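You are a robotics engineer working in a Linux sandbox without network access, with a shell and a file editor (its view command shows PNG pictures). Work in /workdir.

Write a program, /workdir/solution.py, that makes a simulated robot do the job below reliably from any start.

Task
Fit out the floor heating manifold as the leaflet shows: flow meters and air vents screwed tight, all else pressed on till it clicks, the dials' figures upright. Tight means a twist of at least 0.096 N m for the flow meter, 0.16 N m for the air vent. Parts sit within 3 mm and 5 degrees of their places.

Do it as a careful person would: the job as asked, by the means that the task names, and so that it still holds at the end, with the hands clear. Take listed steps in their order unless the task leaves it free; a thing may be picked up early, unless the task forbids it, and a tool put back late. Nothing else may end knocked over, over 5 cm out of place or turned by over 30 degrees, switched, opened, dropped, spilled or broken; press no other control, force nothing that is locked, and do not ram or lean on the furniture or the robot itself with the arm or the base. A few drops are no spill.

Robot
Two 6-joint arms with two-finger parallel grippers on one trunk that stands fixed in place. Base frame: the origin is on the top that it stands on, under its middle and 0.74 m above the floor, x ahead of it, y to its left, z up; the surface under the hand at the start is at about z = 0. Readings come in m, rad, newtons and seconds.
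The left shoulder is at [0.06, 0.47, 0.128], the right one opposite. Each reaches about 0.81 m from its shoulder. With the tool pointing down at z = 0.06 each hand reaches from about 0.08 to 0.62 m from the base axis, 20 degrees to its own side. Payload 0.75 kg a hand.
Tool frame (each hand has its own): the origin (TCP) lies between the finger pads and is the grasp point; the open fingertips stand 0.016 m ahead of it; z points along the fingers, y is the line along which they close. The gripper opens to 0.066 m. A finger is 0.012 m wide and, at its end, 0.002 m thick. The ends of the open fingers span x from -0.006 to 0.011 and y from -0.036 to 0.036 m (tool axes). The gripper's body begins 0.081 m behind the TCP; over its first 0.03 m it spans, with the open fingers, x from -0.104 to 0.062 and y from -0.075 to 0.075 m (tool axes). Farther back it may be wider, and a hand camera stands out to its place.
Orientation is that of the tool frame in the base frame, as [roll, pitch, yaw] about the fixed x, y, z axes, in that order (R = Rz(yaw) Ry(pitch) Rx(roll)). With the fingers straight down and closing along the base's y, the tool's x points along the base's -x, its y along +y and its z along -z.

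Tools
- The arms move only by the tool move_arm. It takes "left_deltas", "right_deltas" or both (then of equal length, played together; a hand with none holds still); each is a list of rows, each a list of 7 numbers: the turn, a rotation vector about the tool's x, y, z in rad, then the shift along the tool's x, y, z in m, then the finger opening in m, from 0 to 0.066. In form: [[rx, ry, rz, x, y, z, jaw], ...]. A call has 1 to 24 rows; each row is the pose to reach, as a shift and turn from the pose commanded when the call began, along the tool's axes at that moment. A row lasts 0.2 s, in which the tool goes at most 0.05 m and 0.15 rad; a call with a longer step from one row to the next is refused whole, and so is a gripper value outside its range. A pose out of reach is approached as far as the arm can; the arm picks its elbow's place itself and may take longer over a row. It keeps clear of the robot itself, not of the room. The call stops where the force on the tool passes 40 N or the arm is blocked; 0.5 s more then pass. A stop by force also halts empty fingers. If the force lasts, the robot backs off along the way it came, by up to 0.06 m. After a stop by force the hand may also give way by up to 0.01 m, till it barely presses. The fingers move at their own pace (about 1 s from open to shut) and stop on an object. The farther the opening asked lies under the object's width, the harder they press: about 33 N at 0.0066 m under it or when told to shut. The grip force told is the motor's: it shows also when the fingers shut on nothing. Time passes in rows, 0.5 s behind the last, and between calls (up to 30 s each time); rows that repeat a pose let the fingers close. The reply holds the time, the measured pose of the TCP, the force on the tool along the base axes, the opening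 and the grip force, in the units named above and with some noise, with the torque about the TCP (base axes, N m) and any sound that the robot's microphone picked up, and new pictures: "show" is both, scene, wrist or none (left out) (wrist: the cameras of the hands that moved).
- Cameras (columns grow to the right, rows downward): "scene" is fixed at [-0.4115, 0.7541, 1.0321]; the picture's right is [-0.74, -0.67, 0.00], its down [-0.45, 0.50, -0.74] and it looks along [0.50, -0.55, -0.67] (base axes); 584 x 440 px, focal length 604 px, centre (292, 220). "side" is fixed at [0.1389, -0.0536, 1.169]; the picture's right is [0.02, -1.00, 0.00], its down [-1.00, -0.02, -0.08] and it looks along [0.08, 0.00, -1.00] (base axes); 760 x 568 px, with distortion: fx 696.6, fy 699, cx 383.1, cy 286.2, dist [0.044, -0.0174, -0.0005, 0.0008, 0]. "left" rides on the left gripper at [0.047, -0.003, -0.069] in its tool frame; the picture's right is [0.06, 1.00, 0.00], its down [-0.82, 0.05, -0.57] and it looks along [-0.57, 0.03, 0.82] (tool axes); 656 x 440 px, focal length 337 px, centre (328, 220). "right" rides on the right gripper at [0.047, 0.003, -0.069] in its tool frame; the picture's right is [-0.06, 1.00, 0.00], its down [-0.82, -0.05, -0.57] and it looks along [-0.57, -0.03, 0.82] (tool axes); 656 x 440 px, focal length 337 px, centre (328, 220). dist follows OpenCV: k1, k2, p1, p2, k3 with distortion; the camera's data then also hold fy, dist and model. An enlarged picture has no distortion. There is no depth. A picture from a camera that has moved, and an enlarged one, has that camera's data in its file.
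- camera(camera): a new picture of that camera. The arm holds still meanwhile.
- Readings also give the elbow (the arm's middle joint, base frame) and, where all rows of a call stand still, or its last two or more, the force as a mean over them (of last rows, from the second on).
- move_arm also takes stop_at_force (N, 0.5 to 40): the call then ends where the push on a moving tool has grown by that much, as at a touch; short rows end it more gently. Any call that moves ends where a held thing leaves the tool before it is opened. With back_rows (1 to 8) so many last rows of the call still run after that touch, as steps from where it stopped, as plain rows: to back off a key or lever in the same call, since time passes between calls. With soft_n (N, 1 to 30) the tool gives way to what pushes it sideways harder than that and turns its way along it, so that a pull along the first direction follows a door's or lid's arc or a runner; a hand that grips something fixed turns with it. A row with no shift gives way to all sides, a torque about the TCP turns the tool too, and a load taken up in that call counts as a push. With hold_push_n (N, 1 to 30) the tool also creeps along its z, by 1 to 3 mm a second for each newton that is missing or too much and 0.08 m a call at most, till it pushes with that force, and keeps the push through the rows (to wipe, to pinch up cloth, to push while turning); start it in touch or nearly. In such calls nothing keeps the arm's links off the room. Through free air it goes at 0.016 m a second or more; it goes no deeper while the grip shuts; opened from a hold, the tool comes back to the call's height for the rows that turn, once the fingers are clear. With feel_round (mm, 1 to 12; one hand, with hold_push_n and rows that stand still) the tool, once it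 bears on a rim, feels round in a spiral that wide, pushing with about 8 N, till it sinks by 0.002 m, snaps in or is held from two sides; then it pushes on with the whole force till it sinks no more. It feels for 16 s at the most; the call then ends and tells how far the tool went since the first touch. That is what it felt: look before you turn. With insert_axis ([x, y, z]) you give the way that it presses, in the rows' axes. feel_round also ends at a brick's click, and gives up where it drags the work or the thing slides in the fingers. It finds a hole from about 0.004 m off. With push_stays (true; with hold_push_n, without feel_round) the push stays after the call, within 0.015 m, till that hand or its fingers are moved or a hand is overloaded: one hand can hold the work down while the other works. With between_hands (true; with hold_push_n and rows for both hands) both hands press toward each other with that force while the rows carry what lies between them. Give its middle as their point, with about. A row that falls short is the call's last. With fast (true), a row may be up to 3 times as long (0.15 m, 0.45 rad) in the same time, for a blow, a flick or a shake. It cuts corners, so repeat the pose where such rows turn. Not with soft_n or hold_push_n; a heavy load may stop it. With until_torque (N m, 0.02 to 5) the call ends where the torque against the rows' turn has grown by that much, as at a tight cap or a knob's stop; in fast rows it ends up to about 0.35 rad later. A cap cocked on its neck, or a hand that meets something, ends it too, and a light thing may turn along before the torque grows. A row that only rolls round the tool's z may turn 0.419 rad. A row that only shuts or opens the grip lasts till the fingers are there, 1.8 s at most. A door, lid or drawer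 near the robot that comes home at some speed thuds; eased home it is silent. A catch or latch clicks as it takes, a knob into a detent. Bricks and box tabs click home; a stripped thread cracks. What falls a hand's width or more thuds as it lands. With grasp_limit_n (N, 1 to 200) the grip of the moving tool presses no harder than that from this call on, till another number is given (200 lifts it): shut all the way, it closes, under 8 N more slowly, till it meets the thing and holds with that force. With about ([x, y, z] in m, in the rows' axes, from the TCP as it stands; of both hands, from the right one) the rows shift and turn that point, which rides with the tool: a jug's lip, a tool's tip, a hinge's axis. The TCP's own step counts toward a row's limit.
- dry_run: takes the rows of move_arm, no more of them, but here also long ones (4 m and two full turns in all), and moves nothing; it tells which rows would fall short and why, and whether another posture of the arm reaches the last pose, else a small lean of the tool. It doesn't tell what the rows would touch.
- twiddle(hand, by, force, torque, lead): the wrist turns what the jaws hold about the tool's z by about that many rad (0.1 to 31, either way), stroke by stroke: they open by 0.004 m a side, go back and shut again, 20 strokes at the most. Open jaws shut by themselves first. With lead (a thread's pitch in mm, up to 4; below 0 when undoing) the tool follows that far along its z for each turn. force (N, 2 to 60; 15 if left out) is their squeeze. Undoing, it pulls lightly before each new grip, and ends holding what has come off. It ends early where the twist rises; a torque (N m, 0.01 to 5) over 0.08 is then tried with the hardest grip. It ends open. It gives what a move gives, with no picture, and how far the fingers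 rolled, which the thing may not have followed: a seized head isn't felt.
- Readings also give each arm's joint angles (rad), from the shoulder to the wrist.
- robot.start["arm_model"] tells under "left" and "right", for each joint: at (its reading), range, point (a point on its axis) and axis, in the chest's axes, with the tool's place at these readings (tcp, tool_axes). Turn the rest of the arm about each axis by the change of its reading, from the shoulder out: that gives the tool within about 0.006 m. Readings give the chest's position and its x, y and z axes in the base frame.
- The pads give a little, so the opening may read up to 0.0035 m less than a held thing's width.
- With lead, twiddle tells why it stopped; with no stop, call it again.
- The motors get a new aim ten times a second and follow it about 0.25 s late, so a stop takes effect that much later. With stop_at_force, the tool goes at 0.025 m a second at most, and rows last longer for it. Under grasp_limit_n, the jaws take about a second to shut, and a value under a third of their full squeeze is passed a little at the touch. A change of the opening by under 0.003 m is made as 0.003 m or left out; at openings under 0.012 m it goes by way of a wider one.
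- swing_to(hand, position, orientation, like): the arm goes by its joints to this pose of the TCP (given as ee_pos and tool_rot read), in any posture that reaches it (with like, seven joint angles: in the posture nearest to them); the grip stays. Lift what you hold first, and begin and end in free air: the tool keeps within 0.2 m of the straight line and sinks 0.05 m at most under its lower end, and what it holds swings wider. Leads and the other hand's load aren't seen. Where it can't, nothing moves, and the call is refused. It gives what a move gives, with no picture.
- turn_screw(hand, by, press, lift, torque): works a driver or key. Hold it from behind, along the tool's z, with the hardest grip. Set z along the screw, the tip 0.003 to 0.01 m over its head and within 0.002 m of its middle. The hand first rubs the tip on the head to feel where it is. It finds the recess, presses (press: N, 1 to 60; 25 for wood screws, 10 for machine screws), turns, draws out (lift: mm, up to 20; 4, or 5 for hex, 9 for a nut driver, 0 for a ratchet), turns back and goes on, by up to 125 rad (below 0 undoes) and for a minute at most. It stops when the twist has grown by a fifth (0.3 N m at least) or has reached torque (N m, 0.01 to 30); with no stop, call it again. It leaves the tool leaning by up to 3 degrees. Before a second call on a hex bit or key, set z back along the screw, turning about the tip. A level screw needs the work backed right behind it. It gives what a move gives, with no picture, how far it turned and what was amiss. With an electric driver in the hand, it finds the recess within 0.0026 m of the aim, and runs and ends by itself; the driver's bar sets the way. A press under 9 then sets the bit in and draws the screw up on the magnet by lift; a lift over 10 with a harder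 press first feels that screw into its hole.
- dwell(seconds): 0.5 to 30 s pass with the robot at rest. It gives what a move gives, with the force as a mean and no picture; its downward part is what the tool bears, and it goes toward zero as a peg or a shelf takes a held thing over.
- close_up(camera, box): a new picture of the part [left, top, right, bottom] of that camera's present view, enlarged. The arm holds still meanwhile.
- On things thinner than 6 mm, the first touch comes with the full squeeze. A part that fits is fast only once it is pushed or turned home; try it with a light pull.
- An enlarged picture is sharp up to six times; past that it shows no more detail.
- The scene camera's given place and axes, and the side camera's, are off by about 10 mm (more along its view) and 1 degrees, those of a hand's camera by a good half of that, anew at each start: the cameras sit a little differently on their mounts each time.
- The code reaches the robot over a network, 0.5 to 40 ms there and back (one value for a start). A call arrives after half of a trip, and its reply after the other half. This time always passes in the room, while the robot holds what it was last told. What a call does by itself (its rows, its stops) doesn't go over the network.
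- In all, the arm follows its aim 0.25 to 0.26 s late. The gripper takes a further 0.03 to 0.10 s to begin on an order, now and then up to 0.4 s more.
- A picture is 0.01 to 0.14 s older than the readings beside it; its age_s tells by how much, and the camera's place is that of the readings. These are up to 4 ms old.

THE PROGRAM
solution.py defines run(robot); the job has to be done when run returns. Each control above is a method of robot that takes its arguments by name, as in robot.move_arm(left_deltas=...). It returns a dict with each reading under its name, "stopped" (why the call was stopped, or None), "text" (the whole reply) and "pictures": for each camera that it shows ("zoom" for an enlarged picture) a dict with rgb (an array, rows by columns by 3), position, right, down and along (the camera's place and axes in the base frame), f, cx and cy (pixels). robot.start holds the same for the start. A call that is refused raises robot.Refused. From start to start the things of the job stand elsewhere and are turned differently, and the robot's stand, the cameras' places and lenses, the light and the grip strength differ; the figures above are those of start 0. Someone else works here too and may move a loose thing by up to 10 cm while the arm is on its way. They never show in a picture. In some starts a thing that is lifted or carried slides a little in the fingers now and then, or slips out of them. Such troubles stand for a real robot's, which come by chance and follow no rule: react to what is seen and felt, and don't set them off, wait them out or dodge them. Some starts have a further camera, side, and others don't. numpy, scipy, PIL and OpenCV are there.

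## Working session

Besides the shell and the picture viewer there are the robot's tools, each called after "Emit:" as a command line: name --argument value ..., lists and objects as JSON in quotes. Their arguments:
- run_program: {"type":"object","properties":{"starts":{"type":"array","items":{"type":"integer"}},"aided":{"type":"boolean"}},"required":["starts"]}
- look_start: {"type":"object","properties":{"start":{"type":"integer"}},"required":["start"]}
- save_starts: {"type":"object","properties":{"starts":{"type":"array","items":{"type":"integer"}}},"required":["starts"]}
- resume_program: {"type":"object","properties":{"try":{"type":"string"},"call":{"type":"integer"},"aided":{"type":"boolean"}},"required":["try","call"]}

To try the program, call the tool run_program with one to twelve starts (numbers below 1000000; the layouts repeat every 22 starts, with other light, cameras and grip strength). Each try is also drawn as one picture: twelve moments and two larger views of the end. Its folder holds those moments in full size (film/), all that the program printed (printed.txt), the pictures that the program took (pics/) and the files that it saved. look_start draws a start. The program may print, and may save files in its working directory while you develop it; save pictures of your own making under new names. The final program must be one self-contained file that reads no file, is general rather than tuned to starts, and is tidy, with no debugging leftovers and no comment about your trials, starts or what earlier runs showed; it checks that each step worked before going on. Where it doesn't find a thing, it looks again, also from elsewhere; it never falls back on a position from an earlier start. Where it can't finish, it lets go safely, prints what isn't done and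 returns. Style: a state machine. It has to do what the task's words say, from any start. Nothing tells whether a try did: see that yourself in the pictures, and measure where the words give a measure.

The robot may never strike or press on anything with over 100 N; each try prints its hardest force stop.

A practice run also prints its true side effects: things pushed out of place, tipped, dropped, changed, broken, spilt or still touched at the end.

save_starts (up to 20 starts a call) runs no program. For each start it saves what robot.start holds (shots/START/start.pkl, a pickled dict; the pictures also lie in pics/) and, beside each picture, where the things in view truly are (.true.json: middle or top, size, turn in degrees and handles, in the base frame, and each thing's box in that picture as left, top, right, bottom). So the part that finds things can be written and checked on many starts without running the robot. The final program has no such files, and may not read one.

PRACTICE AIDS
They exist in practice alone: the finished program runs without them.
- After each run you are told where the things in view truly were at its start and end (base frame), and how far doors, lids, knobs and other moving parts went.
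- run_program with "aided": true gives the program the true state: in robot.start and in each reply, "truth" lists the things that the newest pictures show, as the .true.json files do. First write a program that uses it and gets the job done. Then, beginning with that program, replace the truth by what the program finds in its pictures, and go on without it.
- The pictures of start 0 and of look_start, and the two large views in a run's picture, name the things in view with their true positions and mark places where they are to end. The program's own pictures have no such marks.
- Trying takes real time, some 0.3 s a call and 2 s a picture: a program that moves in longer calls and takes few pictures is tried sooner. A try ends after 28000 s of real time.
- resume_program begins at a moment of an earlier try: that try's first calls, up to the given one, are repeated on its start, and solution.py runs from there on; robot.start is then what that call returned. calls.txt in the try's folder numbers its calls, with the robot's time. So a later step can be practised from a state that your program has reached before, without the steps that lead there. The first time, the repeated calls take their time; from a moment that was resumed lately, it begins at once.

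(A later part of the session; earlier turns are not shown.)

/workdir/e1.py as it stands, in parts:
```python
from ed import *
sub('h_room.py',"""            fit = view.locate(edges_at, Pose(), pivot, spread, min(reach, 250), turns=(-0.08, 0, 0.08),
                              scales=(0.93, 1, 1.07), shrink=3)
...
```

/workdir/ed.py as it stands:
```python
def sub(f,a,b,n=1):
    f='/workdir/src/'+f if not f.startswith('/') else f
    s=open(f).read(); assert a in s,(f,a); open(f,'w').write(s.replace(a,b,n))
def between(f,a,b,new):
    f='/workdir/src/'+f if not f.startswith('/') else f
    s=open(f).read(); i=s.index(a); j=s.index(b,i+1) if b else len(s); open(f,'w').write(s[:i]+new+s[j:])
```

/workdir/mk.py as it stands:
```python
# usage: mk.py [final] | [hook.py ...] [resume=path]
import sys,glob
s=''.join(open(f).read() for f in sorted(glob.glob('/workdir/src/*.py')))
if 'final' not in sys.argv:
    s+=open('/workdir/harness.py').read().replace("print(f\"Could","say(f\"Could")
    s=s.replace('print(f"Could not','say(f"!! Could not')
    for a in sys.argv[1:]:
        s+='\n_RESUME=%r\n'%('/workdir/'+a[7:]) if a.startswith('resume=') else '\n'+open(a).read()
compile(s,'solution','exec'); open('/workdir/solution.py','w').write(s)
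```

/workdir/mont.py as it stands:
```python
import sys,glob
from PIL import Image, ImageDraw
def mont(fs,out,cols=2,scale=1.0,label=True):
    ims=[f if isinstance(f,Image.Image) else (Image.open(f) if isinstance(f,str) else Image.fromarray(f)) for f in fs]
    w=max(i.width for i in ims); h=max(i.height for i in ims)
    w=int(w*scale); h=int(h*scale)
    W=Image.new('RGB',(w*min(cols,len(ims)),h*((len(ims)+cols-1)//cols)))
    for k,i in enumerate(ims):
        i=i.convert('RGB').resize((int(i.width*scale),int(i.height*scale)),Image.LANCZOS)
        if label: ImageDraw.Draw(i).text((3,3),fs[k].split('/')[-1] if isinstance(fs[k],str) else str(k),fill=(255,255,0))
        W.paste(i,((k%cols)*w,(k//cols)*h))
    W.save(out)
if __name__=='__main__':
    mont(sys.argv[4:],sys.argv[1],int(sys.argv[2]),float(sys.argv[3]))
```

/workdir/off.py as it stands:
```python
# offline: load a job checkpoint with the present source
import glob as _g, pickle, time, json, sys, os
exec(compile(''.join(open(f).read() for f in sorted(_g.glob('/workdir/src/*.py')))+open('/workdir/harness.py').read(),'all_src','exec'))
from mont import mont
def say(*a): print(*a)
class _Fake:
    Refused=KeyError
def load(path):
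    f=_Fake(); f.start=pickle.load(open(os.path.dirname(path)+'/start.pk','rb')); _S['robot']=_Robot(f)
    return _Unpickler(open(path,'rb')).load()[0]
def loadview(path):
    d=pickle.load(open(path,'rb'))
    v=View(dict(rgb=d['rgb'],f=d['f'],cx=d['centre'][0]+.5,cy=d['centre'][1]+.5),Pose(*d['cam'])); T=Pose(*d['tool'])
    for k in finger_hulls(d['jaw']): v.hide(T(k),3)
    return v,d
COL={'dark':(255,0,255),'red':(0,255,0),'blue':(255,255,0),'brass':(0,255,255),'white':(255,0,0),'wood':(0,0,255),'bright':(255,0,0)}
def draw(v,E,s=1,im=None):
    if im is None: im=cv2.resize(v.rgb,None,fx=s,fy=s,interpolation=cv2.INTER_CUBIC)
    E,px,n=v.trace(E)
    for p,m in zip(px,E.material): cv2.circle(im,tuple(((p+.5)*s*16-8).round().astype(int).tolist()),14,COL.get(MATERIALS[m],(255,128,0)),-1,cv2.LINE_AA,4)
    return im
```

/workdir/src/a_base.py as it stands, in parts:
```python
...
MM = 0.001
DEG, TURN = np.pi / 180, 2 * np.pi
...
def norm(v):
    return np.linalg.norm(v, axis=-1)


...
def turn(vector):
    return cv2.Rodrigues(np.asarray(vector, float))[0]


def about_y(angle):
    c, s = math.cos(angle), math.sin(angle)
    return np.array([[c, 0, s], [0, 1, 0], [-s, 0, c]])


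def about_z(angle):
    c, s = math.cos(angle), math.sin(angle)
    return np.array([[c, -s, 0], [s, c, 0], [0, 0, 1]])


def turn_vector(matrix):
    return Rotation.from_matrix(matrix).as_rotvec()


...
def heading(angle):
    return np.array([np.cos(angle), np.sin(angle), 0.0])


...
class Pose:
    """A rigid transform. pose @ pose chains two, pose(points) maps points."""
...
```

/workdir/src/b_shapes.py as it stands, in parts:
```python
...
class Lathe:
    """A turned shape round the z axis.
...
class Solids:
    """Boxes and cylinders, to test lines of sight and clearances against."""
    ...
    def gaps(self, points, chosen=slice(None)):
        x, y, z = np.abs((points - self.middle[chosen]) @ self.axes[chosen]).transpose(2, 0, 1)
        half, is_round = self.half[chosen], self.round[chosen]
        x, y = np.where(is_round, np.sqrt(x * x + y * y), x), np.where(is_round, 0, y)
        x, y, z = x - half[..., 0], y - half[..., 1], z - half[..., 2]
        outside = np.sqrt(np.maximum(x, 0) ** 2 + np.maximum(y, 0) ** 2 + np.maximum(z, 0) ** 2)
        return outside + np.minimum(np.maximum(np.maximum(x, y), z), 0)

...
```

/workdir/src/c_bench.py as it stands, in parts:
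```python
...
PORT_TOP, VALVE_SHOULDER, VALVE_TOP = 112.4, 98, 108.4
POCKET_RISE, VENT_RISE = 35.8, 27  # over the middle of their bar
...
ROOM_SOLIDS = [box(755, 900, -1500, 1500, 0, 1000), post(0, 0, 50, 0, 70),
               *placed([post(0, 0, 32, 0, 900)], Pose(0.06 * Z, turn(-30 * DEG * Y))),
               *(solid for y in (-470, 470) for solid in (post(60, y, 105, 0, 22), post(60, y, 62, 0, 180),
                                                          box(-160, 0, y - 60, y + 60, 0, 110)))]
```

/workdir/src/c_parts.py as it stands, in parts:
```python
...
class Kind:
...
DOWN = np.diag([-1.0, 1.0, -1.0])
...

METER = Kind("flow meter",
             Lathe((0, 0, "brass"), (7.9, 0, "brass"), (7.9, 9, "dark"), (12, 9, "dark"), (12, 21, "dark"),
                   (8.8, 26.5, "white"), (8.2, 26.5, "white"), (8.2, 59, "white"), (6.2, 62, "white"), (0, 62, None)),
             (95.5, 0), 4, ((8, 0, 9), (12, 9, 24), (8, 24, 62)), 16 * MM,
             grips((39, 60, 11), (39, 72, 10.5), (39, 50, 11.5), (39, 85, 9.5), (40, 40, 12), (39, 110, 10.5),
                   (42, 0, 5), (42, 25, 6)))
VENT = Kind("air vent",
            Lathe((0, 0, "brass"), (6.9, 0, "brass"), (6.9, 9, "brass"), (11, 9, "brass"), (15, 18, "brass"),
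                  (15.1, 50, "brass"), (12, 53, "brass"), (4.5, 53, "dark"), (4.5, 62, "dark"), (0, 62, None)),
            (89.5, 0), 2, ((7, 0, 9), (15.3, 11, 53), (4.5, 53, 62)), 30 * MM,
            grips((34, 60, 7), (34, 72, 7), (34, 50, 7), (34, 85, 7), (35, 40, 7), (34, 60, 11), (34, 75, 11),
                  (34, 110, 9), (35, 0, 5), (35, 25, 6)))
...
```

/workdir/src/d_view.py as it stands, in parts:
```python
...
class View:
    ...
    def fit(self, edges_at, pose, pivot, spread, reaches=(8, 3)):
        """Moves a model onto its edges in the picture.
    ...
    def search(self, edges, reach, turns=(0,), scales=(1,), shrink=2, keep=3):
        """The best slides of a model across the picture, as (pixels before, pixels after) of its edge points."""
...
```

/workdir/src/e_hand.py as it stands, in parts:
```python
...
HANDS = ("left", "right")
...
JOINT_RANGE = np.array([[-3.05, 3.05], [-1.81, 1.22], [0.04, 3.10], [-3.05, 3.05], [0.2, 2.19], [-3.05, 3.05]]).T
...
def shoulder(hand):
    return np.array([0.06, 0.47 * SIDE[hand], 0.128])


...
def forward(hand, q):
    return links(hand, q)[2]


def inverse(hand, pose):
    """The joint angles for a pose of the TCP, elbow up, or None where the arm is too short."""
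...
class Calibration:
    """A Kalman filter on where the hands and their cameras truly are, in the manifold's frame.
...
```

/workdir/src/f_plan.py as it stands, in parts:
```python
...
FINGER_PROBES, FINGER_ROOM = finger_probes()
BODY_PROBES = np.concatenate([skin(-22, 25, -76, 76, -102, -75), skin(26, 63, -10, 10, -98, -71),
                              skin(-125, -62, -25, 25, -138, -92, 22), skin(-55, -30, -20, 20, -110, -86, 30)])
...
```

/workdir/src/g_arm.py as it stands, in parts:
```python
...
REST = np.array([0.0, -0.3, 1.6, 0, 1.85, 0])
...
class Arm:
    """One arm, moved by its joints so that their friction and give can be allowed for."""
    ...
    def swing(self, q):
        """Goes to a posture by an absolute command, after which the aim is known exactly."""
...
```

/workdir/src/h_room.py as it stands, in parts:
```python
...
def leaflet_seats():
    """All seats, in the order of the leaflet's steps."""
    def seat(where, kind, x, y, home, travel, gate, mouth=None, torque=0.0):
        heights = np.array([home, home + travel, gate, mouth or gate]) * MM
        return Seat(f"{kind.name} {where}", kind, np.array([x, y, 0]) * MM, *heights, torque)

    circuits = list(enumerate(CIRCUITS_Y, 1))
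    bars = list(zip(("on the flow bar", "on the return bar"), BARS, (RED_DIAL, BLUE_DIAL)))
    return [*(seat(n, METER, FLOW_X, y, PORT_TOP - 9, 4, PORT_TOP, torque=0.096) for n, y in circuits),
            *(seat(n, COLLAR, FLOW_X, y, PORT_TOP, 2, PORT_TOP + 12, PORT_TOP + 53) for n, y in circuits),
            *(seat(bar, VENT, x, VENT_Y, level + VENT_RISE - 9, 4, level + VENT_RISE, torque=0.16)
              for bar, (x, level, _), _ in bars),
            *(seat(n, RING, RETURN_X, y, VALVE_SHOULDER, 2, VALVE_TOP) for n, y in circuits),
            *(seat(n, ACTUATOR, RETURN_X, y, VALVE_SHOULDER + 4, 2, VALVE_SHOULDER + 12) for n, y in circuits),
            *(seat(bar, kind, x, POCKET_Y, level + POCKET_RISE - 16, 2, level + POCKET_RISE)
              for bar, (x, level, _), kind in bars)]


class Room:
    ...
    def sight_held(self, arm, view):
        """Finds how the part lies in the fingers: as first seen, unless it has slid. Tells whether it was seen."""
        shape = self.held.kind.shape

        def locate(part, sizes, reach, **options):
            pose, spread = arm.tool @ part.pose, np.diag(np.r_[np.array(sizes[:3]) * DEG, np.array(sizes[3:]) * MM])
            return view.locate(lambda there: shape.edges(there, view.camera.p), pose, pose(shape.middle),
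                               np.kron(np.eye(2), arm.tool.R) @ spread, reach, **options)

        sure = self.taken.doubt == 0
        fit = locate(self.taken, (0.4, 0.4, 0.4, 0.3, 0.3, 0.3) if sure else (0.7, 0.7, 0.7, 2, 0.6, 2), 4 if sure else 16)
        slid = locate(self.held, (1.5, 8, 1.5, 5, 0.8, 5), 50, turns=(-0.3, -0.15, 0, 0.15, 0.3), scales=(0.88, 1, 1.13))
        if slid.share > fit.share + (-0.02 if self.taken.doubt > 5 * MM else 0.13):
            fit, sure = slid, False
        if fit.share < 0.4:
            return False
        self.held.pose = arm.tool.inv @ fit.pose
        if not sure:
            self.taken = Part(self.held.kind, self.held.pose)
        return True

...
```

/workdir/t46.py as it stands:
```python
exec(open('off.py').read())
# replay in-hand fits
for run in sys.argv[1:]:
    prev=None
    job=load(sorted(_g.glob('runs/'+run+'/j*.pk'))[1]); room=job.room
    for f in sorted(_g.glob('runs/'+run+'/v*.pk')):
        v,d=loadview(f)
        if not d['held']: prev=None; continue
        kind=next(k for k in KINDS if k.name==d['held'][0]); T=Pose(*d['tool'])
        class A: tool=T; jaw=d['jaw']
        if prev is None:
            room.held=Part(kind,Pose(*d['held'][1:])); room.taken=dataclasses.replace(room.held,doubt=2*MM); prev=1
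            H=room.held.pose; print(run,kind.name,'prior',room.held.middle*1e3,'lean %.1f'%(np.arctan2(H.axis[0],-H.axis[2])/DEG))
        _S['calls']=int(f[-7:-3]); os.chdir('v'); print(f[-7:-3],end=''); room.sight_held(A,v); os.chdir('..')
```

```bash
cd /workdir; python3 - <<'E'
from ed import *
between('c_parts.py','METER = Kind(','             (95.5, 0), 4','''METER = Kind("flow meter",
             Lathe((0, 0, "brass"), (7.1, 0, "brass", "wood"), (7.8, 1, "brass"), (7.8, 10, "dark"), (11.8, 10, "dark"),
                   (11.8, 22, "dark"), (8, 26, "white"), (8, 60, "white"), (6.5, 62, "white"), (0, 62, None)),
''')
between('c_parts.py','VENT = Kind(','            (89.5, 0), 2','''VENT = Kind("air vent",
            Lathe((0, 0, "brass"), (6.2, 0, "brass", "wood"), (6.9, 1, "brass"), (6.9, 10, "brass"), (11, 10, "brass"),
                  (15, 18, "brass"), (15, 38, "brass"), (15.5, 50, "brass"), (13, 53, "brass"), (4.5, 53, "dark"),
                  (4.5, 62, "dark"), (0, 62, None)),
''')
sub('h_room.py','PORT_TOP - 9, 4, PORT_TOP','PORT_TOP - 10, 4.5, PORT_TOP')
sub('h_room.py','level + VENT_RISE - 9, 4,','level + VENT_RISE - 10, 4.5,')
E
python3 t46.py 022_start100 022_start94 021_start39 021_start16 | cut -c1-150
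```

```text
022_start100 flow meter prior [ 9.1 -0.  15.7] lean -59.9
0024    held True 0.97/0.97 114 slid [-0.1  0.  -0.  -0.   0.   0. ] mid [ 9.6  0.1 16.4] lean -60.0 -0.3 jaw 14.3
0026    held True 0.73/0.75 114 slid [ 0.3 -0.4  0.   0.3  0.1 -0. ] mid [ 9.5  0.1 16.5] lean -59.9 -0.3 jaw 14.3
0028    held True 0.68/0.73 116 slid [-0.2  0.9 -0.   0.2  0.1 -0.2] mid [ 9.5  0.  16.7] lean -60.1 -0.4 jaw 14.3
0093    held True 0.70/0.76 116 slid [ 0.5  1.3 -0.  -0.   0.2 -0.2] mid [ 9.5  0.  16.6] lean -60.1 -0.2 jaw 14.3
0157    held True 0.86/0.85 114 slid [ 0.2 -0.1  0.   0.   0.1  0. ] mid [ 9.6  0.  16.4] lean -60.1 -0.0 jaw 14.3
022_start100 flow meter prior [ 9.2 -0.  15.3] lean -60.2
0174    held True 0.84/0.87 117 slid [ 0.2 -0.4 -0.   0.2  0.1 -0. ] mid [ 7.  -0.2 17.7] lean -59.7 0.7 jaw 14.5
0176    held True 0.83/0.84 114 slid [-0.2 -0.   0.   0.  -0.2  0. ] mid [ 7.1 -0.1 17.7] lean -59.7 0.7 jaw 14.5
0179    held True 0.83/0.83 115 slid [-0.2 -0.   0.   0.  -0.1  0. ] mid [ 7.1 -0.1 17.7] lean -59.8 0.8 jaw 14.5
0248    held True 0.84/0.82 116 slid [-1.3  0.2 -0.  -0.  -0.8  0.1] mid [ 7.1  0.  17.6] lean -60.0 0.2 jaw 14.3
022_start100 flow meter prior [10.3 -0.   6.1] lean -110.4
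0325    held True 0.77/0.79 108 slid [-0. -0. -0. -0. -0. -0.] mid [9.4 0.  7.6] lean -110.5 -0.1 jaw 14.5
0328    held True 0.83/0.85 106 slid [ 0.   0.1  0.   0.  -0.   0. ] mid [9.4 0.  7.7] lean -110.7 0.0 jaw 14.5
022_start100 flow meter prior [-5.1 -0.  15.3] lean 60.2
0344    held True 1.00/1.00 51 slid [-0.   0.  -0.  -0.1  0.  -0. ] mid [-6.5 -0.  17. ] lean 59.9 0.0 jaw 14.3
0347    held True 0.94/0.96 49 slid [ 0.5  0.4  0.  -0.1 -0.1  0.7] mid [-6.5 -0.  17. ] lean 59.8 0.1 jaw 14.3
0351    held True 0.88/0.94 51 slid [-0.6 -0.2 -0.   0.  -0.3 -0.3] mid [-6.6 -0.  16.9] lean 60.2 0.1 jaw 14.3
022_start100 flow meter prior [-5.4  0.  10.2] lean 110.0
0418    held True 0.96/0.98 83 slid [-0.  -0.2  0.1 -0.   0.   0.1] mid [-5.9  0.1 10. ] lean 110.2 -0.4 jaw 14.5
022_start94 flow meter prior [-6.1 -0.   9.5] lean 85.0
0026    held True 1.00/1.00 74 slid [ 0.   0.2  0.1 -0.1 -0.   0. ] mid [-6.5 -0.1  8. ] lean 85.3 -0.8 jaw 14.4
0029    held True 0.83/0.79 73 slid [ 0.3  0.5 -0.  -0.2  0.1  0. ] mid [-6.5 -0.1  8.2] lean 85.1 -0.8 jaw 14.4
0033    held True 0.90/0.89 74 slid [ 0.1  0.2 -0.  -0.1  0.1 -0. ] mid [-6.5 -0.   8.1] lean 85.2 -0.9 jaw 14.4
022_start94 flow meter prior [ 9.4  0.  16.7] lean -59.8
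0101    held True 0.98/0.97 115 slid [-0.  -0.   0.1  0.   0.   0. ] mid [ 9.6 -0.1 17.1] lean -59.8 1.0 jaw 14.4
0103    held True 0.72/0.74 115 slid [ 0.5  0.1  0.  -0.   0.3  0. ] mid [ 9.7  0.  17.1] lean -59.9 0.8 jaw 14.4
0108    held True 0.74/0.76 115 slid [ 0.6  0.  -0.   0.   0.3  0. ] mid [ 9.7  0.  17.1] lean -60.0 0.8 jaw 14.4
0173    held True 0.74/0.73 118 slid [ 0.9 -0.3 -0.   0.2  0.5  0.1] mid [ 9.6  0.2 17. ] lean -60.1 0.4 jaw 14.4
0241    held True 0.98/0.97 117 slid [-0.8 -0.  -0.1 -0.   0.1  0.4] mid [ 9.6  0.2 17.1] lean -60.1 0.2 jaw 14.4
022_start94 flow meter prior [-1.6  0.  18.6] lean 39.8
0257    held True 0.85/0.84 44 slid [-0.2 -3.3 -1.  -0.2 -1.6  0.1] mid [-2.5 -0.2 19. ] lean 39.7 0.3 jaw 14.4
0260    held True 0.89/0.92 42 slid [ 0.8 -1.7 -3.1  0.7  0.6  0.5] mid [-2.5 -0.1 18.9] lean 39.6 0.4 jaw 14.4
0263    held True 0.95/0.93 45 slid [ 0.9 -1.1 -3.   0.5  0.5 -0.9] mid [-2.6 -0.1 18.9] lean 39.7 0.4 jaw 14.4
022_start94 locking collar prior [3.2 0.  9.7] lean -0.1
0344    held True 0.93/0.94 97 slid [ 0.5 -0.2 -0.   0.   0.1 -0.2] mid [ 2.  -0.2  8.9] lean 1.4 0.1 jaw 31.8
0346    held True 0.94/0.95 97 slid [ 0.3 -0.2  0.   0.1  0.2 -0.3] mid [ 2.  -0.2  9. ] lean 1.6 0.1 jaw 31.8
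0351    held True 0.53/0.72 93 slid [ 0. -0.  0.  0.  0.  0.] mid [ 2.9 -0.1  8. ] lean -0.7 1.3 jaw 31.8
022_start94 locking collar prior [ 2.2 -0.  10.2] lean -0.0
0384    held True 1.00/1.00 97 slid [-0.1 -0.5 -0.   0.1 -0.  -0.1] mid [ 1.7 -0.2 10. ] lean 1.2 0.2 jaw 31.5
0386    held True 0.93/0.92 97 slid [ 0.2 -0.3 -0.   0.1  0.1 -0.2] mid [ 1.7 -0.2 10. ] lean 1.5 0.2 jaw 31.5
021_start39 air vent prior [4.8 0.  8.9] lean -60.3
0025    held True 0.91/0.90 106 slid [-0.3  0.  -0.   0.   0.   0.1] mid [5.3 0.  7.7] lean -60.4 -0.1 jaw 28.9
0028    held True 0.77/0.78 110 slid [-0.4  0.2  0.  -0.1 -0.3 -0. ] mid [5.1 0.  7.9] lean -60.3 0.0 jaw 28.9
0031    held True 0.81/0.79 108 slid [-0.4  0.2 -0.  -0.1 -0.3  0. ] mid [ 5.2 -0.   7.8] lean -60.4 -0.0 jaw 28.9
021_start39 air vent prior [5.6 0.  7. ] lean -59.9
0105    held True 0.82/0.78 106 slid [-0.3  0.2  0.  -0.  -0.   0.2] mid [ 6.2 -0.   5.9] lean -59.9 0.4 jaw 28.6
0107    held True 0.43/0.58 110 slid [-0. -0. -0. -0.  0. -0.] mid [ 6.9 -0.1  6.2] lean -48.9 -0.3 jaw 28.6
0110    held True 0.60/0.61 112 slid [-0.  -0.2 -0.   0.  -0.   0. ] mid [ 6.9 -0.2  6.1] lean -48.8 -0.3 jaw 28.6
021_start16 flow meter prior [-5.  0. 13.] lean 72.0
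0034    held True 0.97/0.97 64 slid [-0.1  0.3  0.1 -0.1  0.  -0.1] mid [-5.3  0.2 13.6] lean 71.8 -0.6 jaw 14.2
0036    held True 0.83/0.88 64 slid [ 0.4 -0.5  0.   0.1  0.1 -0.3] mid [-5.3  0.2 13.5] lean 72.0 -0.6 jaw 14.2
0041    held True 0.86/0.88 65 slid [ 0.5 -0.6  0.   0.1  0.1 -0.3] mid [-5.3  0.2 13.4] lean 72.1 -0.6 jaw 14.2
```

```bash
cd /workdir; python3 - <<'E'
from ed import *
sub('h_room.py','''        if slid.share > fit.share + (-0.02 if self.taken.doubt > 5 * MM else 0.13):
''','''        lead = -0.02 if self.taken.doubt > 5 * MM else 0.13 if slid.share > 0.7 else 0.25
        if slid.share > fit.share + lead:
''')
E
cat > h_x.py <<'E'
def run(robot):
    f=open('x.txt','w')
    rows=[[0,0,0,0,0,0.01*k,0.056] for k in range(1,6)]
    r=robot.dry_run(left_deltas=rows); print({k:v for k,v in r.items() if k not in('pictures','truth')},file=f)
    r=robot.dry_run(left_deltas=rows[:1]); print({k:v for k,v in r.items() if k not in('pictures','truth')},file=f)
    r=robot.move_arm(left_deltas=rows[:3]); print(r['stopped'],r['text'][:1500],file=f)
E
python3 mk.py h_x.py
```

```text
(no output)
```

Emit:
resume_program --try "022_start62" --call 24 --aided true

```text
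start 62: the program ran to its end; ended at 54 s after 3 calls; force stops 0; side effects: none; picture: runs/025_start62/film.png
truly, at the start (base frame, m): flow meter middle [0.088, 0.029, 0.011], turned -123.0 degrees; locking collar middle [0.454, -0.599, 0.008], turned -166.0 degrees; adapter ring middle [0.264, -0.447, 0.006], turned 134.0 degrees; valve actuator middle [0.427, -0.335, 0.026], turned 49.0 degrees; flow meter middle [0.461, -0.065, 0.011], turned 17.0 degrees; locking collar middle [0.417, -0.449, 0.008], turned -37.0 degrees; adapter ring middle [0.182, -0.442, 0.006], turned -113.0 degrees; valve actuator middle [0.329, -0.594, 0.026], turned 176.0 degrees; flow meter middle [0.118, 0.129, 0.011], turned -70.0 degrees; locking collar middle [0.292, -0.373, 0.008], turned -90.0 degrees; adapter ring middle [0.038, -0.2, 0.006], turned 35.0 degrees; valve actuator middle [0.516, -0.441, 0.026], turned -43.0 degrees; flow meter middle [0.193, 0.096, 0.011], turned 110.0 degrees; locking collar middle [0.441, -0.154, 0.008], turned -176.0 degrees; adapter ring middle [0.334, -0.466, 0.006], turned 180.0 degrees; valve actuator middle [0.429, -0.218, 0.026], turned 135.0 degrees
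truly, at the end (base frame, m): flow meter middle [0.088, 0.029, 0.011], turned -123.0 degrees; locking collar middle [0.454, -0.599, 0.008], turned -166.0 degrees; adapter ring middle [0.264, -0.447, 0.006], turned 134.0 degrees; valve actuator middle [0.427, -0.335, 0.026], turned 49.0 degrees; flow meter middle [0.461, -0.065, 0.011], turned 17.0 degrees; locking collar middle [0.417, -0.449, 0.008], turned -37.0 degrees; adapter ring middle [0.182, -0.442, 0.006], turned -113.0 degrees; valve actuator middle [0.329, -0.594, 0.026], turned 176.0 degrees; flow meter middle [0.118, 0.129, 0.011], turned -70.0 degrees; locking collar middle [0.292, -0.373, 0.008], turned -90.0 degrees; adapter ring middle [0.038, -0.2, 0.006], turned 35.0 degrees; valve actuator middle [0.516, -0.441, 0.026], turned -43.0 degrees; flow meter middle [0.193, 0.096, 0.011], turned 110.0 degrees; locking collar middle [0.441, -0.154, 0.008], turned -176.0 degrees; adapter ring middle [0.334, -0.466, 0.006], turned 180.0 degrees; valve actuator middle [0.429, -0.218, 0.026], turned 135.0 degrees
```

```bash
cd /workdir; cat runs/025_start62/x.txt | cut -c1-900
```

```text
{'stopped': None, 'text': "left hand would fall short: row 3, 4, 5 (row 3: the arm would meet the robot's body; short by 0.013 m and 0.0 rad; no clear posture reaches the last pose from here; it does with the tool turned by [0.175, 0.192, 0.0] rad about the base axes)", 'left hand would fall short': "row 3, 4, 5 (row 3: the arm would meet the robot's body; short by 0.013 m and 0.0 rad; no clear posture reaches the last pose from here; it does with the tool turned by [0.175, 0.192, 0.0] rad about the base axes)"}
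{'stopped': None, 'text': 'every row is in reach', 'every row is in reach': ''}
None clock: 53.6
left_ee_pos: [0.1476, 0.3326, 0.0569]
left_tool_rot: [3.126, 0.007, -3.1]
left_ft_force: [-0.1, 0.3, 2.6]
left_ft_torque: [0.02, 0.06, 0.0]
left_opening: 0.0562
left_gripper_force: 0.0
left_joint angles: [1.019, -0.478, 0.0, 2.632, -0.014, 0.998, 1.068]
left_elbow: [0.015, 0.5428, 0.4222]
left hand out of reach, approached as far as the arm can: row 3 (row 3: the arm would meet the robot's body; short by 0.013 m and 0.0 rad)
right_ee_pos: [0.3152, -0.4687, 0.3163]
right_tool_rot: [-3.14, 0.01, 3.138]
right_ft_force: [0.9, -0.1, -1.1]
right_ft_torque: [-0.02, -0.02, 0.03]
right_opening: 0.0659
right_gripper_force: 0.0
right_joint angles: [0.007, -0.309, 0.0, 1.597, -0.002, 1.847, 0.009]
right_elbow: [0.0251, -0.47, 0.4321]
left joints allow a turn about the tool's z of: [2.269, -0.524]
chest position: [-0.0, -0.0001, 0.1282]
chest axes: [[1.0, 0.0, 0.0], [0.0, 1.0, 0.0], [0.0, 0.0, 1.0]]
```

```bash
cd /workdir; cat > h_x.py <<'E'
import re
def run(robot):
    rng=np.random.default_rng(1); cal=Calibration(robot.start); arms=[Arm(robot,h,cal) for h in HANDS]
    for a in arms: a.swing(REST)
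    a=arms[0]; out=[]; t0=_time.time()
    while len(out)<900 and _time.time()-t0<900:
        if rng.random()<.6:
            p=shoulder('left')*(1,1,0)+rng.uniform(.11,.26)*heading(rng.uniform(-110,60)*DEG)
        else: p=np.array([rng.uniform(-.05,.22),rng.uniform(-.2,.25),0])
        R=about_z(rng.uniform(0,TURN))@DOWN@about_y(rng.choice([0,0,0,15,-15,30,-30,45,-45,60,-60])*DEG)
        poses=[Pose(p+z*Z,R) for z in (.25,.19,.13,.07,.01)]
        qs=[inverse('left',t) for t in poses]
        if any(q is None or (q<JOINT_RANGE[0]+.1).any() or (q>JOINT_RANGE[1]-.1).any() for q in qs): continue
        if np.abs(qs[0]-qs[-1]).max()>1.2: continue
        way=[forward('left',q) for q in np.linspace(a.aim,qs[0],21)[1:]]+poses[1:]
        s=forward('left',a.aim).inv
        rows=[[*turn_vector((s@w).R),*(s@w).p,.04] for w in way]
        try: t=robot.dry_run(left_deltas=np.array(rows).tolist())['text']
        except robot.Refused as e: t='REF '+str(e)
        out.append((p,R,t))
    _pk.dump(out,open('dry.pk','wb'))
E
python3 mk.py h_x.py
```

```text
(no output)
```

Emit:
run_program --starts '[62]' --aided true

```text
start 62: the program ran to its end; ended at 11 s after 902 calls; force stops 0; side effects: none; picture: runs/026_start62/film.png
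truly, at the start (base frame, m): flow meter middle [0.088, 0.029, 0.011], turned -123.0 degrees; locking collar middle [0.454, -0.599, 0.008], turned -166.0 degrees; adapter ring middle [0.264, -0.447, 0.006], turned 134.0 degrees; valve actuator middle [0.427, -0.335, 0.026], turned 49.0 degrees; flow meter middle [0.461, -0.065, 0.011], turned 17.0 degrees; locking collar middle [0.417, -0.449, 0.008], turned -37.0 degrees; adapter ring middle [0.182, -0.442, 0.006], turned -113.0 degrees; valve actuator middle [0.329, -0.594, 0.026], turned 176.0 degrees; flow meter middle [0.118, 0.129, 0.011], turned -70.0 degrees; locking collar middle [0.292, -0.373, 0.008], turned -90.0 degrees; adapter ring middle [0.038, -0.2, 0.006], turned 35.0 degrees; valve actuator middle [0.516, -0.441, 0.026], turned -43.0 degrees; flow meter middle [0.193, 0.096, 0.011], turned 110.0 degrees; locking collar middle [0.441, -0.154, 0.008], turned -176.0 degrees; adapter ring middle [0.334, -0.466, 0.006], turned 180.0 degrees; valve actuator middle [0.429, -0.218, 0.026], turned 135.0 degrees
truly, at the end (base frame, m): flow meter middle [0.088, 0.029, 0.011], turned -123.0 degrees; locking collar middle [0.454, -0.599, 0.008], turned -166.0 degrees; adapter ring middle [0.264, -0.447, 0.006], turned 134.0 degrees; valve actuator middle [0.427, -0.335, 0.026], turned 49.0 degrees; flow meter middle [0.461, -0.065, 0.011], turned 17.0 degrees; locking collar middle [0.417, -0.449, 0.008], turned -37.0 degrees; adapter ring middle [0.182, -0.442, 0.006], turned -113.0 degrees; valve actuator middle [0.329, -0.594, 0.026], turned 176.0 degrees; flow meter middle [0.118, 0.129, 0.011], turned -70.0 degrees; locking collar middle [0.292, -0.373, 0.008], turned -90.0 degrees; adapter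 ring middle [0.038, -0.2, 0.006], turned 35.0 degrees; valve actuator middle [0.516, -0.441, 0.026], turned -43.0 degrees; flow meter middle [0.193, 0.096, 0.011], turned 110.0 degrees; locking collar middle [0.441, -0.154, 0.008], turned -176.0 degrees; adapter ring middle [0.334, -0.466, 0.006], turned 180.0 degrees; valve actuator middle [0.429, -0.218, 0.026], turned 135.0 degrees
```

```bash
cd /workdir; python3 - <<'E'
import pickle,re,collections
D=pickle.load(open('runs/026_start62/dry.pk','rb')); print(len(D))
c=collections.Counter()
for p,R,t in D:
    m=re.search(r'\(row (\d+): ([^;]*);',t)
    c[(min(max(int(m[1]),20),21),m[2]) if m else t[:40]]+=1
print(c)
E
```

```text
900
Counter({'every row is in reach': 454, (21, "the arm would meet the robot's body"): 301, (20, 'joint 6 at its end (1 is at the shoulder)'): 114, (20, "the arm would meet the robot's body"): 19, (20, 'the arm is stretched'): 9, (20, 'joint 5 at its end (1 is at the shoulder)'): 2, (20, 'joint 5, 6 at its end (1 is at the shoulder)'): 1})
```

```bash
cd /workdir; cat > t47.py <<'E'
exec(open('off.py').read())
import re
D=pickle.load(open('runs/026_start62/dry.pk','rb'))
B=[];F=[]
for p,R,t in D:
    m=re.search(r'\(row (\d+): ([^;]*); short by ([\d.]+) m and ([\d.]+)',t)
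    if not m: F+= [Pose(p+z*Z,R) for z in (.19,.16,.13,.1,.07,.04,.01)]
    elif int(m[1])>20 and 'body' in m[2]:
        z=(.19,.13,.07,.01)[int(m[1])-21]+float(m[3]); B.append(Pose(p+z*Z,R)); F+=[Pose(p+k*Z,R) for k in np.arange(z+.015,.2,.03)]
if __name__=='__main__':
    S=Solids(ROOM_SOLIDS[1:]); fin=FINGER_PROBES+.02*Y
    P=np.r_[fin,fin*(1,-1,1),BODY_PROBES]
    rows=[]
    for T in B:
        g=S.gaps(T(P)); i,j=np.unravel_index(g.argmin(),g.shape); rows.append((i,g.min()*1e3,*(P[j]*1e3),*(T(P[j])*1e3),norm(T.p[:2]-shoulder('left')[:2])*1e3))
    rows=np.array(rows)
    for i in sorted(set(rows[:,0])):
        r=rows[rows[:,0]==i]; print(i,len(r),np.percentile(r[:,1],[0,10,50,90,100]))
        for x in r[np.argsort(-r[:,1])][::max(1,len(r)//12)]: print('   ',x[1:])
E
python3 t47.py
```

```text
0.0 17 [-23.4  -9.5   6.3  11.5  27.3]
    [  27.3 -125.   -25.   -92.    35.4  -64.5   83.7  566.5]
    [ 12.1 -22.   76.  -75.   47.4  21.7  82.  534.1]
    [ 11.1   8.5 -41.5 -34.   49.6  35.7  69.2 442.9]
    [  9.9  10.4  44.6 -44.   53.5 -26.4  72.  502.3]
    [  9.5  10.  -20.   15.5  47.5  12.4  79.5 435.4]
    [  8.6  10.  -20.   15.5  -8.7  46.3  78.6 408. ]
    [  7.  -12.5 -33.8 -15.   49.9  23.   75.  437.6]
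    [  6.7  -5.  -22.3  15.5   2.1  54.7  74.7 399. ]
    [  6.3  -8.  -27.2   0.   48.   27.9  73.  431.9]
    [  5.7  22.  -41.5 -34.   54.9   9.6  67.  453.2]
    [  4.5   0.   20.   15.5  37.3  32.2  74.5 446.3]
    [ -1.1  10.   22.3  15.5  48.7  -5.   59.9 471.4]
    [ -3.2  63.  -10.  -98.   44.1 -15.6  39.7 584.5]
    [ -7.3  63.  -10.  -84.5   9.5 -41.6  55.7 610.3]
    [ -8.7   0.  -22.3  15.5 -14.2  38.7  57.2 413.2]
    [-10.7  11.8 -25.3   6.   29.7 -25.8  59.  492. ]
    [ -23.4 -125.    25.  -122.7   26.6   -0.4   45.1  449. ]
1.0 26 [-17.2  -1.4  16.4  37.1  90.7]
    [ 90.7  63.  -10.  -98.  -25.8 -93.9 262.7 660.8]
    [ 38.2  25.  -76.  -75.  -74.1  19.9 323.  411.5]
    [ 35.   10.   22.3  15.5 -29.  -24.8 234.6 520.8]
    [ 25.6  63.  -10.  -71.  -30.4  -6.7 227.  484.6]
    [  23.5 -125.   -25.   -92.   -71.4    9.7  293.   398.5]
    [ 20.   10.   22.3  15.5 -32.   35.6 191.5 445.6]
    [ 19.   -5.9 -23.7  11.   14.3  39.1 100.5 411.6]
    [ 13.3  10.   22.3  15.5   0.4 -39.7 102.6 530.3]
    [  11.5  -22.   -76.  -102.   -89.9   40.7  246.8  376.2]
    [  9.1  25.  -76.  -88.5   1.1   2.1 140.1 385.1]
    [  8.2  10.  -22.3  15.5 -15.2 -14.1 161.5 474.3]
    [   1.5   25.   -60.8 -102.     6.3    5.   115.3  413.7]
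    [  -5.4 -125.   -25.   -92.   -19.    16.   135.5  343.1]
5.0 16 [15.3 23.9 39.1 44.4 46. ]
    [ 46.   22.  -41.5 -34.  192.7 403.   36.4 191.2]
    [ 45.9   7.3  37.7 -24.  184.7 549.   39.  185.4]
    [ 43.   16.5  33.8 -15.  204.7 485.1  36.2 180. ]
    [  42.9 -125.    25.   -92.   107.7  610.    -1.3  223.8]
    [ 42.7 -18.6 -41.5 -34.  201.9 478.2  43.1 186.7]
    [ 42.6 -15.2  37.7 -24.   61.1 326.9  41.  183.8]
    [ 39.7   5.  -22.3  15.5 143.4 567.7  54.1 147.2]
    [ 39.1 -15.2 -37.7 -24.  200.6 467.9  38.2 179. ]
    [ 39.1  18.6 -37.7 -24.   68.5 330.   39.  182.2]
    [ 37.6  -5.   22.3  15.5 197.9 480.5  39.5 161.8]
    [ 37.1  11.8 -25.3   6.  190.1 419.   35.  161.3]
    [ 34.6  -5.   22.3  15.5 195.4 453.1  36.5 159.8]
    [  30.7 -125.   -25.   -92.   194.7  486.5   12.7  224.7]
    [ 24.9  10.  -22.3  15.5 108.9 351.3  30.5 147.9]
    [ 23.   16.5 -33.8 -15.  105.4 351.9  30.  161.8]
    [  15.3 -125.    25.   -92.   148.2  388.1   21.7  208.8]
6.0 240 [-38.2 -11.9   9.8  36.   59.4]
    [ 59.4  10.  -22.3  15.5 160.3 538.3  86.6 147.1]
    [  37.6  -22.   -76.  -102.   151.6  509.1   96.9  214.5]
    [ 28.2  25.  -76.  -75.   52.7 380.1 129.9 165.8]
    [  22.2  -22.    76.  -102.   101.9  396.9  112.3  183.3]
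    [ 17.   63.   10.  -98.   55.1 391.1 117.  142.2]
    [  13.2   25.    76.  -102.    47.2  395.9  118.4  190.3]
    [   9.8   25.   -76.  -102.    95.8  407.8  164.1  155.8]
    [  4.5 -22.  -76.  -88.5 125.8 479.3 180.8 150.1]
    [  0.  -22.  -76.  -75.   51.3 423.  180.  117. ]
    [ -3.  -22.  -76.  -75.   99.9 500.2 177.  115.8]
    [ -6.4  -6.3 -76.  -75.  115.6 470.5 170.1 131.9]
    [ -13.2   25.    76.  -102.   103.4  492.3  166.8  145.2]
7.0 2 [15.3 15.8 17.6 19.3 19.8]
    [ 19.8  63.   10.  -98.  -29.2 390.2  92.4 189.3]
    [ 15.3  25.   76.  -75.    0.1 396.6 117.5 177.6]
```

```bash
cd /workdir; cat > t48.py <<'E'
exec(open('t47.py').read().split("if __name__")[0])
from scipy.optimize import minimize
fin=FINGER_PROBES+.02*Y; P=np.r_[fin[::2],fin[::2]*(1,-1,1),BODY_PROBES]
def prep(L,own):
    L=[T for T in L if (norm(T.p[:2]-shoulder('left')[:2])<.27)==own]
    return np.array([T(P) for T in L])*1e3,L
def cyl(pts,c,r,z): 
    a=np.hypot(pts[...,0]-c[0],pts[...,1]-c[1])-r; b=pts[...,2]-z
    return (np.hypot(np.maximum(a,0),np.maximum(b,0))+np.minimum(np.maximum(a,b),0)).min(1)
b,BL=prep(B,True); f,_=prep(F,True); f=f[::2]
def cl(p,x): return np.minimum(cyl(p,(60,470),x[0],x[1]),cyl(p,(60,470),x[2],x[3]))
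def loss(x): return 6*np.sum(np.maximum(cl(b,x),0))/len(b)*5+np.sum(np.maximum(-cl(f,x),0))/len(f)*3
r=minimize(loss,[145,65,100,200],method='Nelder-Mead',options=dict(maxfev=250)); x=r.x
print(x,np.percentile(cl(b,x),[0,10,50,90,97,100]),(cl(f,x)<0).mean())
for k in np.argsort(-cl(b,x))[:6]: print(cl(b,x)[k],BL[k].p*1e3,inverse('left',BL[k])/DEG)
b,BL=prep(B,False); f,_=prep(F,False); f=f[::2]
M=Pose(60*Z,turn(-30*DEG*Y)).inv
def cl(p,x): return np.minimum(cyl(p,(0,0),x[0],x[1]),cyl(M(p),(0,0),x[2],900))
r=minimize(loss,[60,90,60],method='Nelder-Mead',options=dict(maxfev=200)); x=r.x
print(x,np.percentile(cl(b,x),[0,10,50,90,97,100]),(cl(f,x)<0).mean())
for k in np.argsort(-cl(b,x))[:8]: print(cl(b,x)[k],BL[k].p*1e3,inverse('left',BL[k])/DEG)
E
python3 t48.py
```

```text
[154.1  69.5 129.3 103.9] [-35.9 -22.6 -14.4  -4.1  -1.    0.6] 0.13411619283065512
0.5528982504484361 [198.1 590.1  86. ] [-12.1  -5.5 150.7  47.8  81.5  29.2]
0.004162606565699889 [238.4 483.8  74. ] [ 49.6 -14.6 151.2 -41.8  72.5 139.7]
1.1925739016760417e-05 [153.4 592.7  90. ] [  33.3  -34.4  149.3   16.1   67.8 -103.5]
-1.30548501431349e-05 [204.2 560.2  84. ] [-14.2 -16.8 150.5  39.3  76.4  40.3]
-0.03039461716670644 [176.4 605.1  40. ] [ 49.3 -21.5 150.6   0.   50.9 -82.9]
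-0.4471017495515639 [ 86.2 311.9  85. ] [-29.7  -2.1 146.9 -38.5  86.5 -24.5]
[49.7 97.2 82. ] [-73.9 -49.6 -36.4 -13.5 -10.   40.7] 0.2322695035460993
40.69145200166152 [  35.5 -190.3  238. ] [-99.5  44.6  29.9  27.1  69.1 -38.3]
-9.391523735472106 [  3.    2.5 250. ] [-90.8  21.3  57.7 -14.9  98.   77.2]
-11.830818992599177 [ -7.4  64.1 248. ] [-99.4  10.6  72.6   0.   96.9 -61.1]
-13.143917672935828 [178.4 -84.  146. ] [-95.6  48.9  47.6  59.3  93.4  80.4]
-13.440301729129146 [ 15.7 -84.4 102. ] [-76.9  35.5  81.4 -67.1  66.2 -71.6]
-13.945038478374357 [ -3.4  65.6 235. ] [-105.8   12.4   73.8   14.4   98.1 -106. ]
-13.965222172643948 [-13.1 -45.7 247. ] [ -92.4   38.6   28.9  -15.8  109.6 -103.9]
-17.98809365716815 [ 45.2  42.2 210. ] [-105.1    7.    89.8   29.9   77.4  -81.7]
```

```bash
cd /workdir; cat > t48.py <<'E'
exec(open('t47.py').read().split("if __name__")[0])
own=lambda T:norm(T.p[:2]-shoulder('left')[:2])<.27
qb=np.array([inverse('left',T) for T in B if own(T)])/DEG; qf=np.array([inverse('left',T) for T in F if own(T)])/DEG
print(np.percentile(qb[:,2],[0,2,5,10,25,50,75,100]),np.percentile(qf[:,2],[50,90,95,99,100]))
im=np.full((700,1300,3),255,np.uint8)
for Q,c in((qf,(0,160,0)),(qb,(255,0,0))):
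    for q in Q:
        cv2.circle(im,(int((q[1]+70)*5),int((175-q[2])*10)),2,c,-1); cv2.circle(im,(int(650+q[4]*5),int((175-q[2])*10)),2,c,-1)
cv2.imwrite('v/a.png',im[...,::-1])
E
python3 t48.py
```

```text
[137.2 140.8 144.6 147.2 149.3 151.4 155.6 165.4] [137.9 149.9 152.8 157.4 166.4]
```

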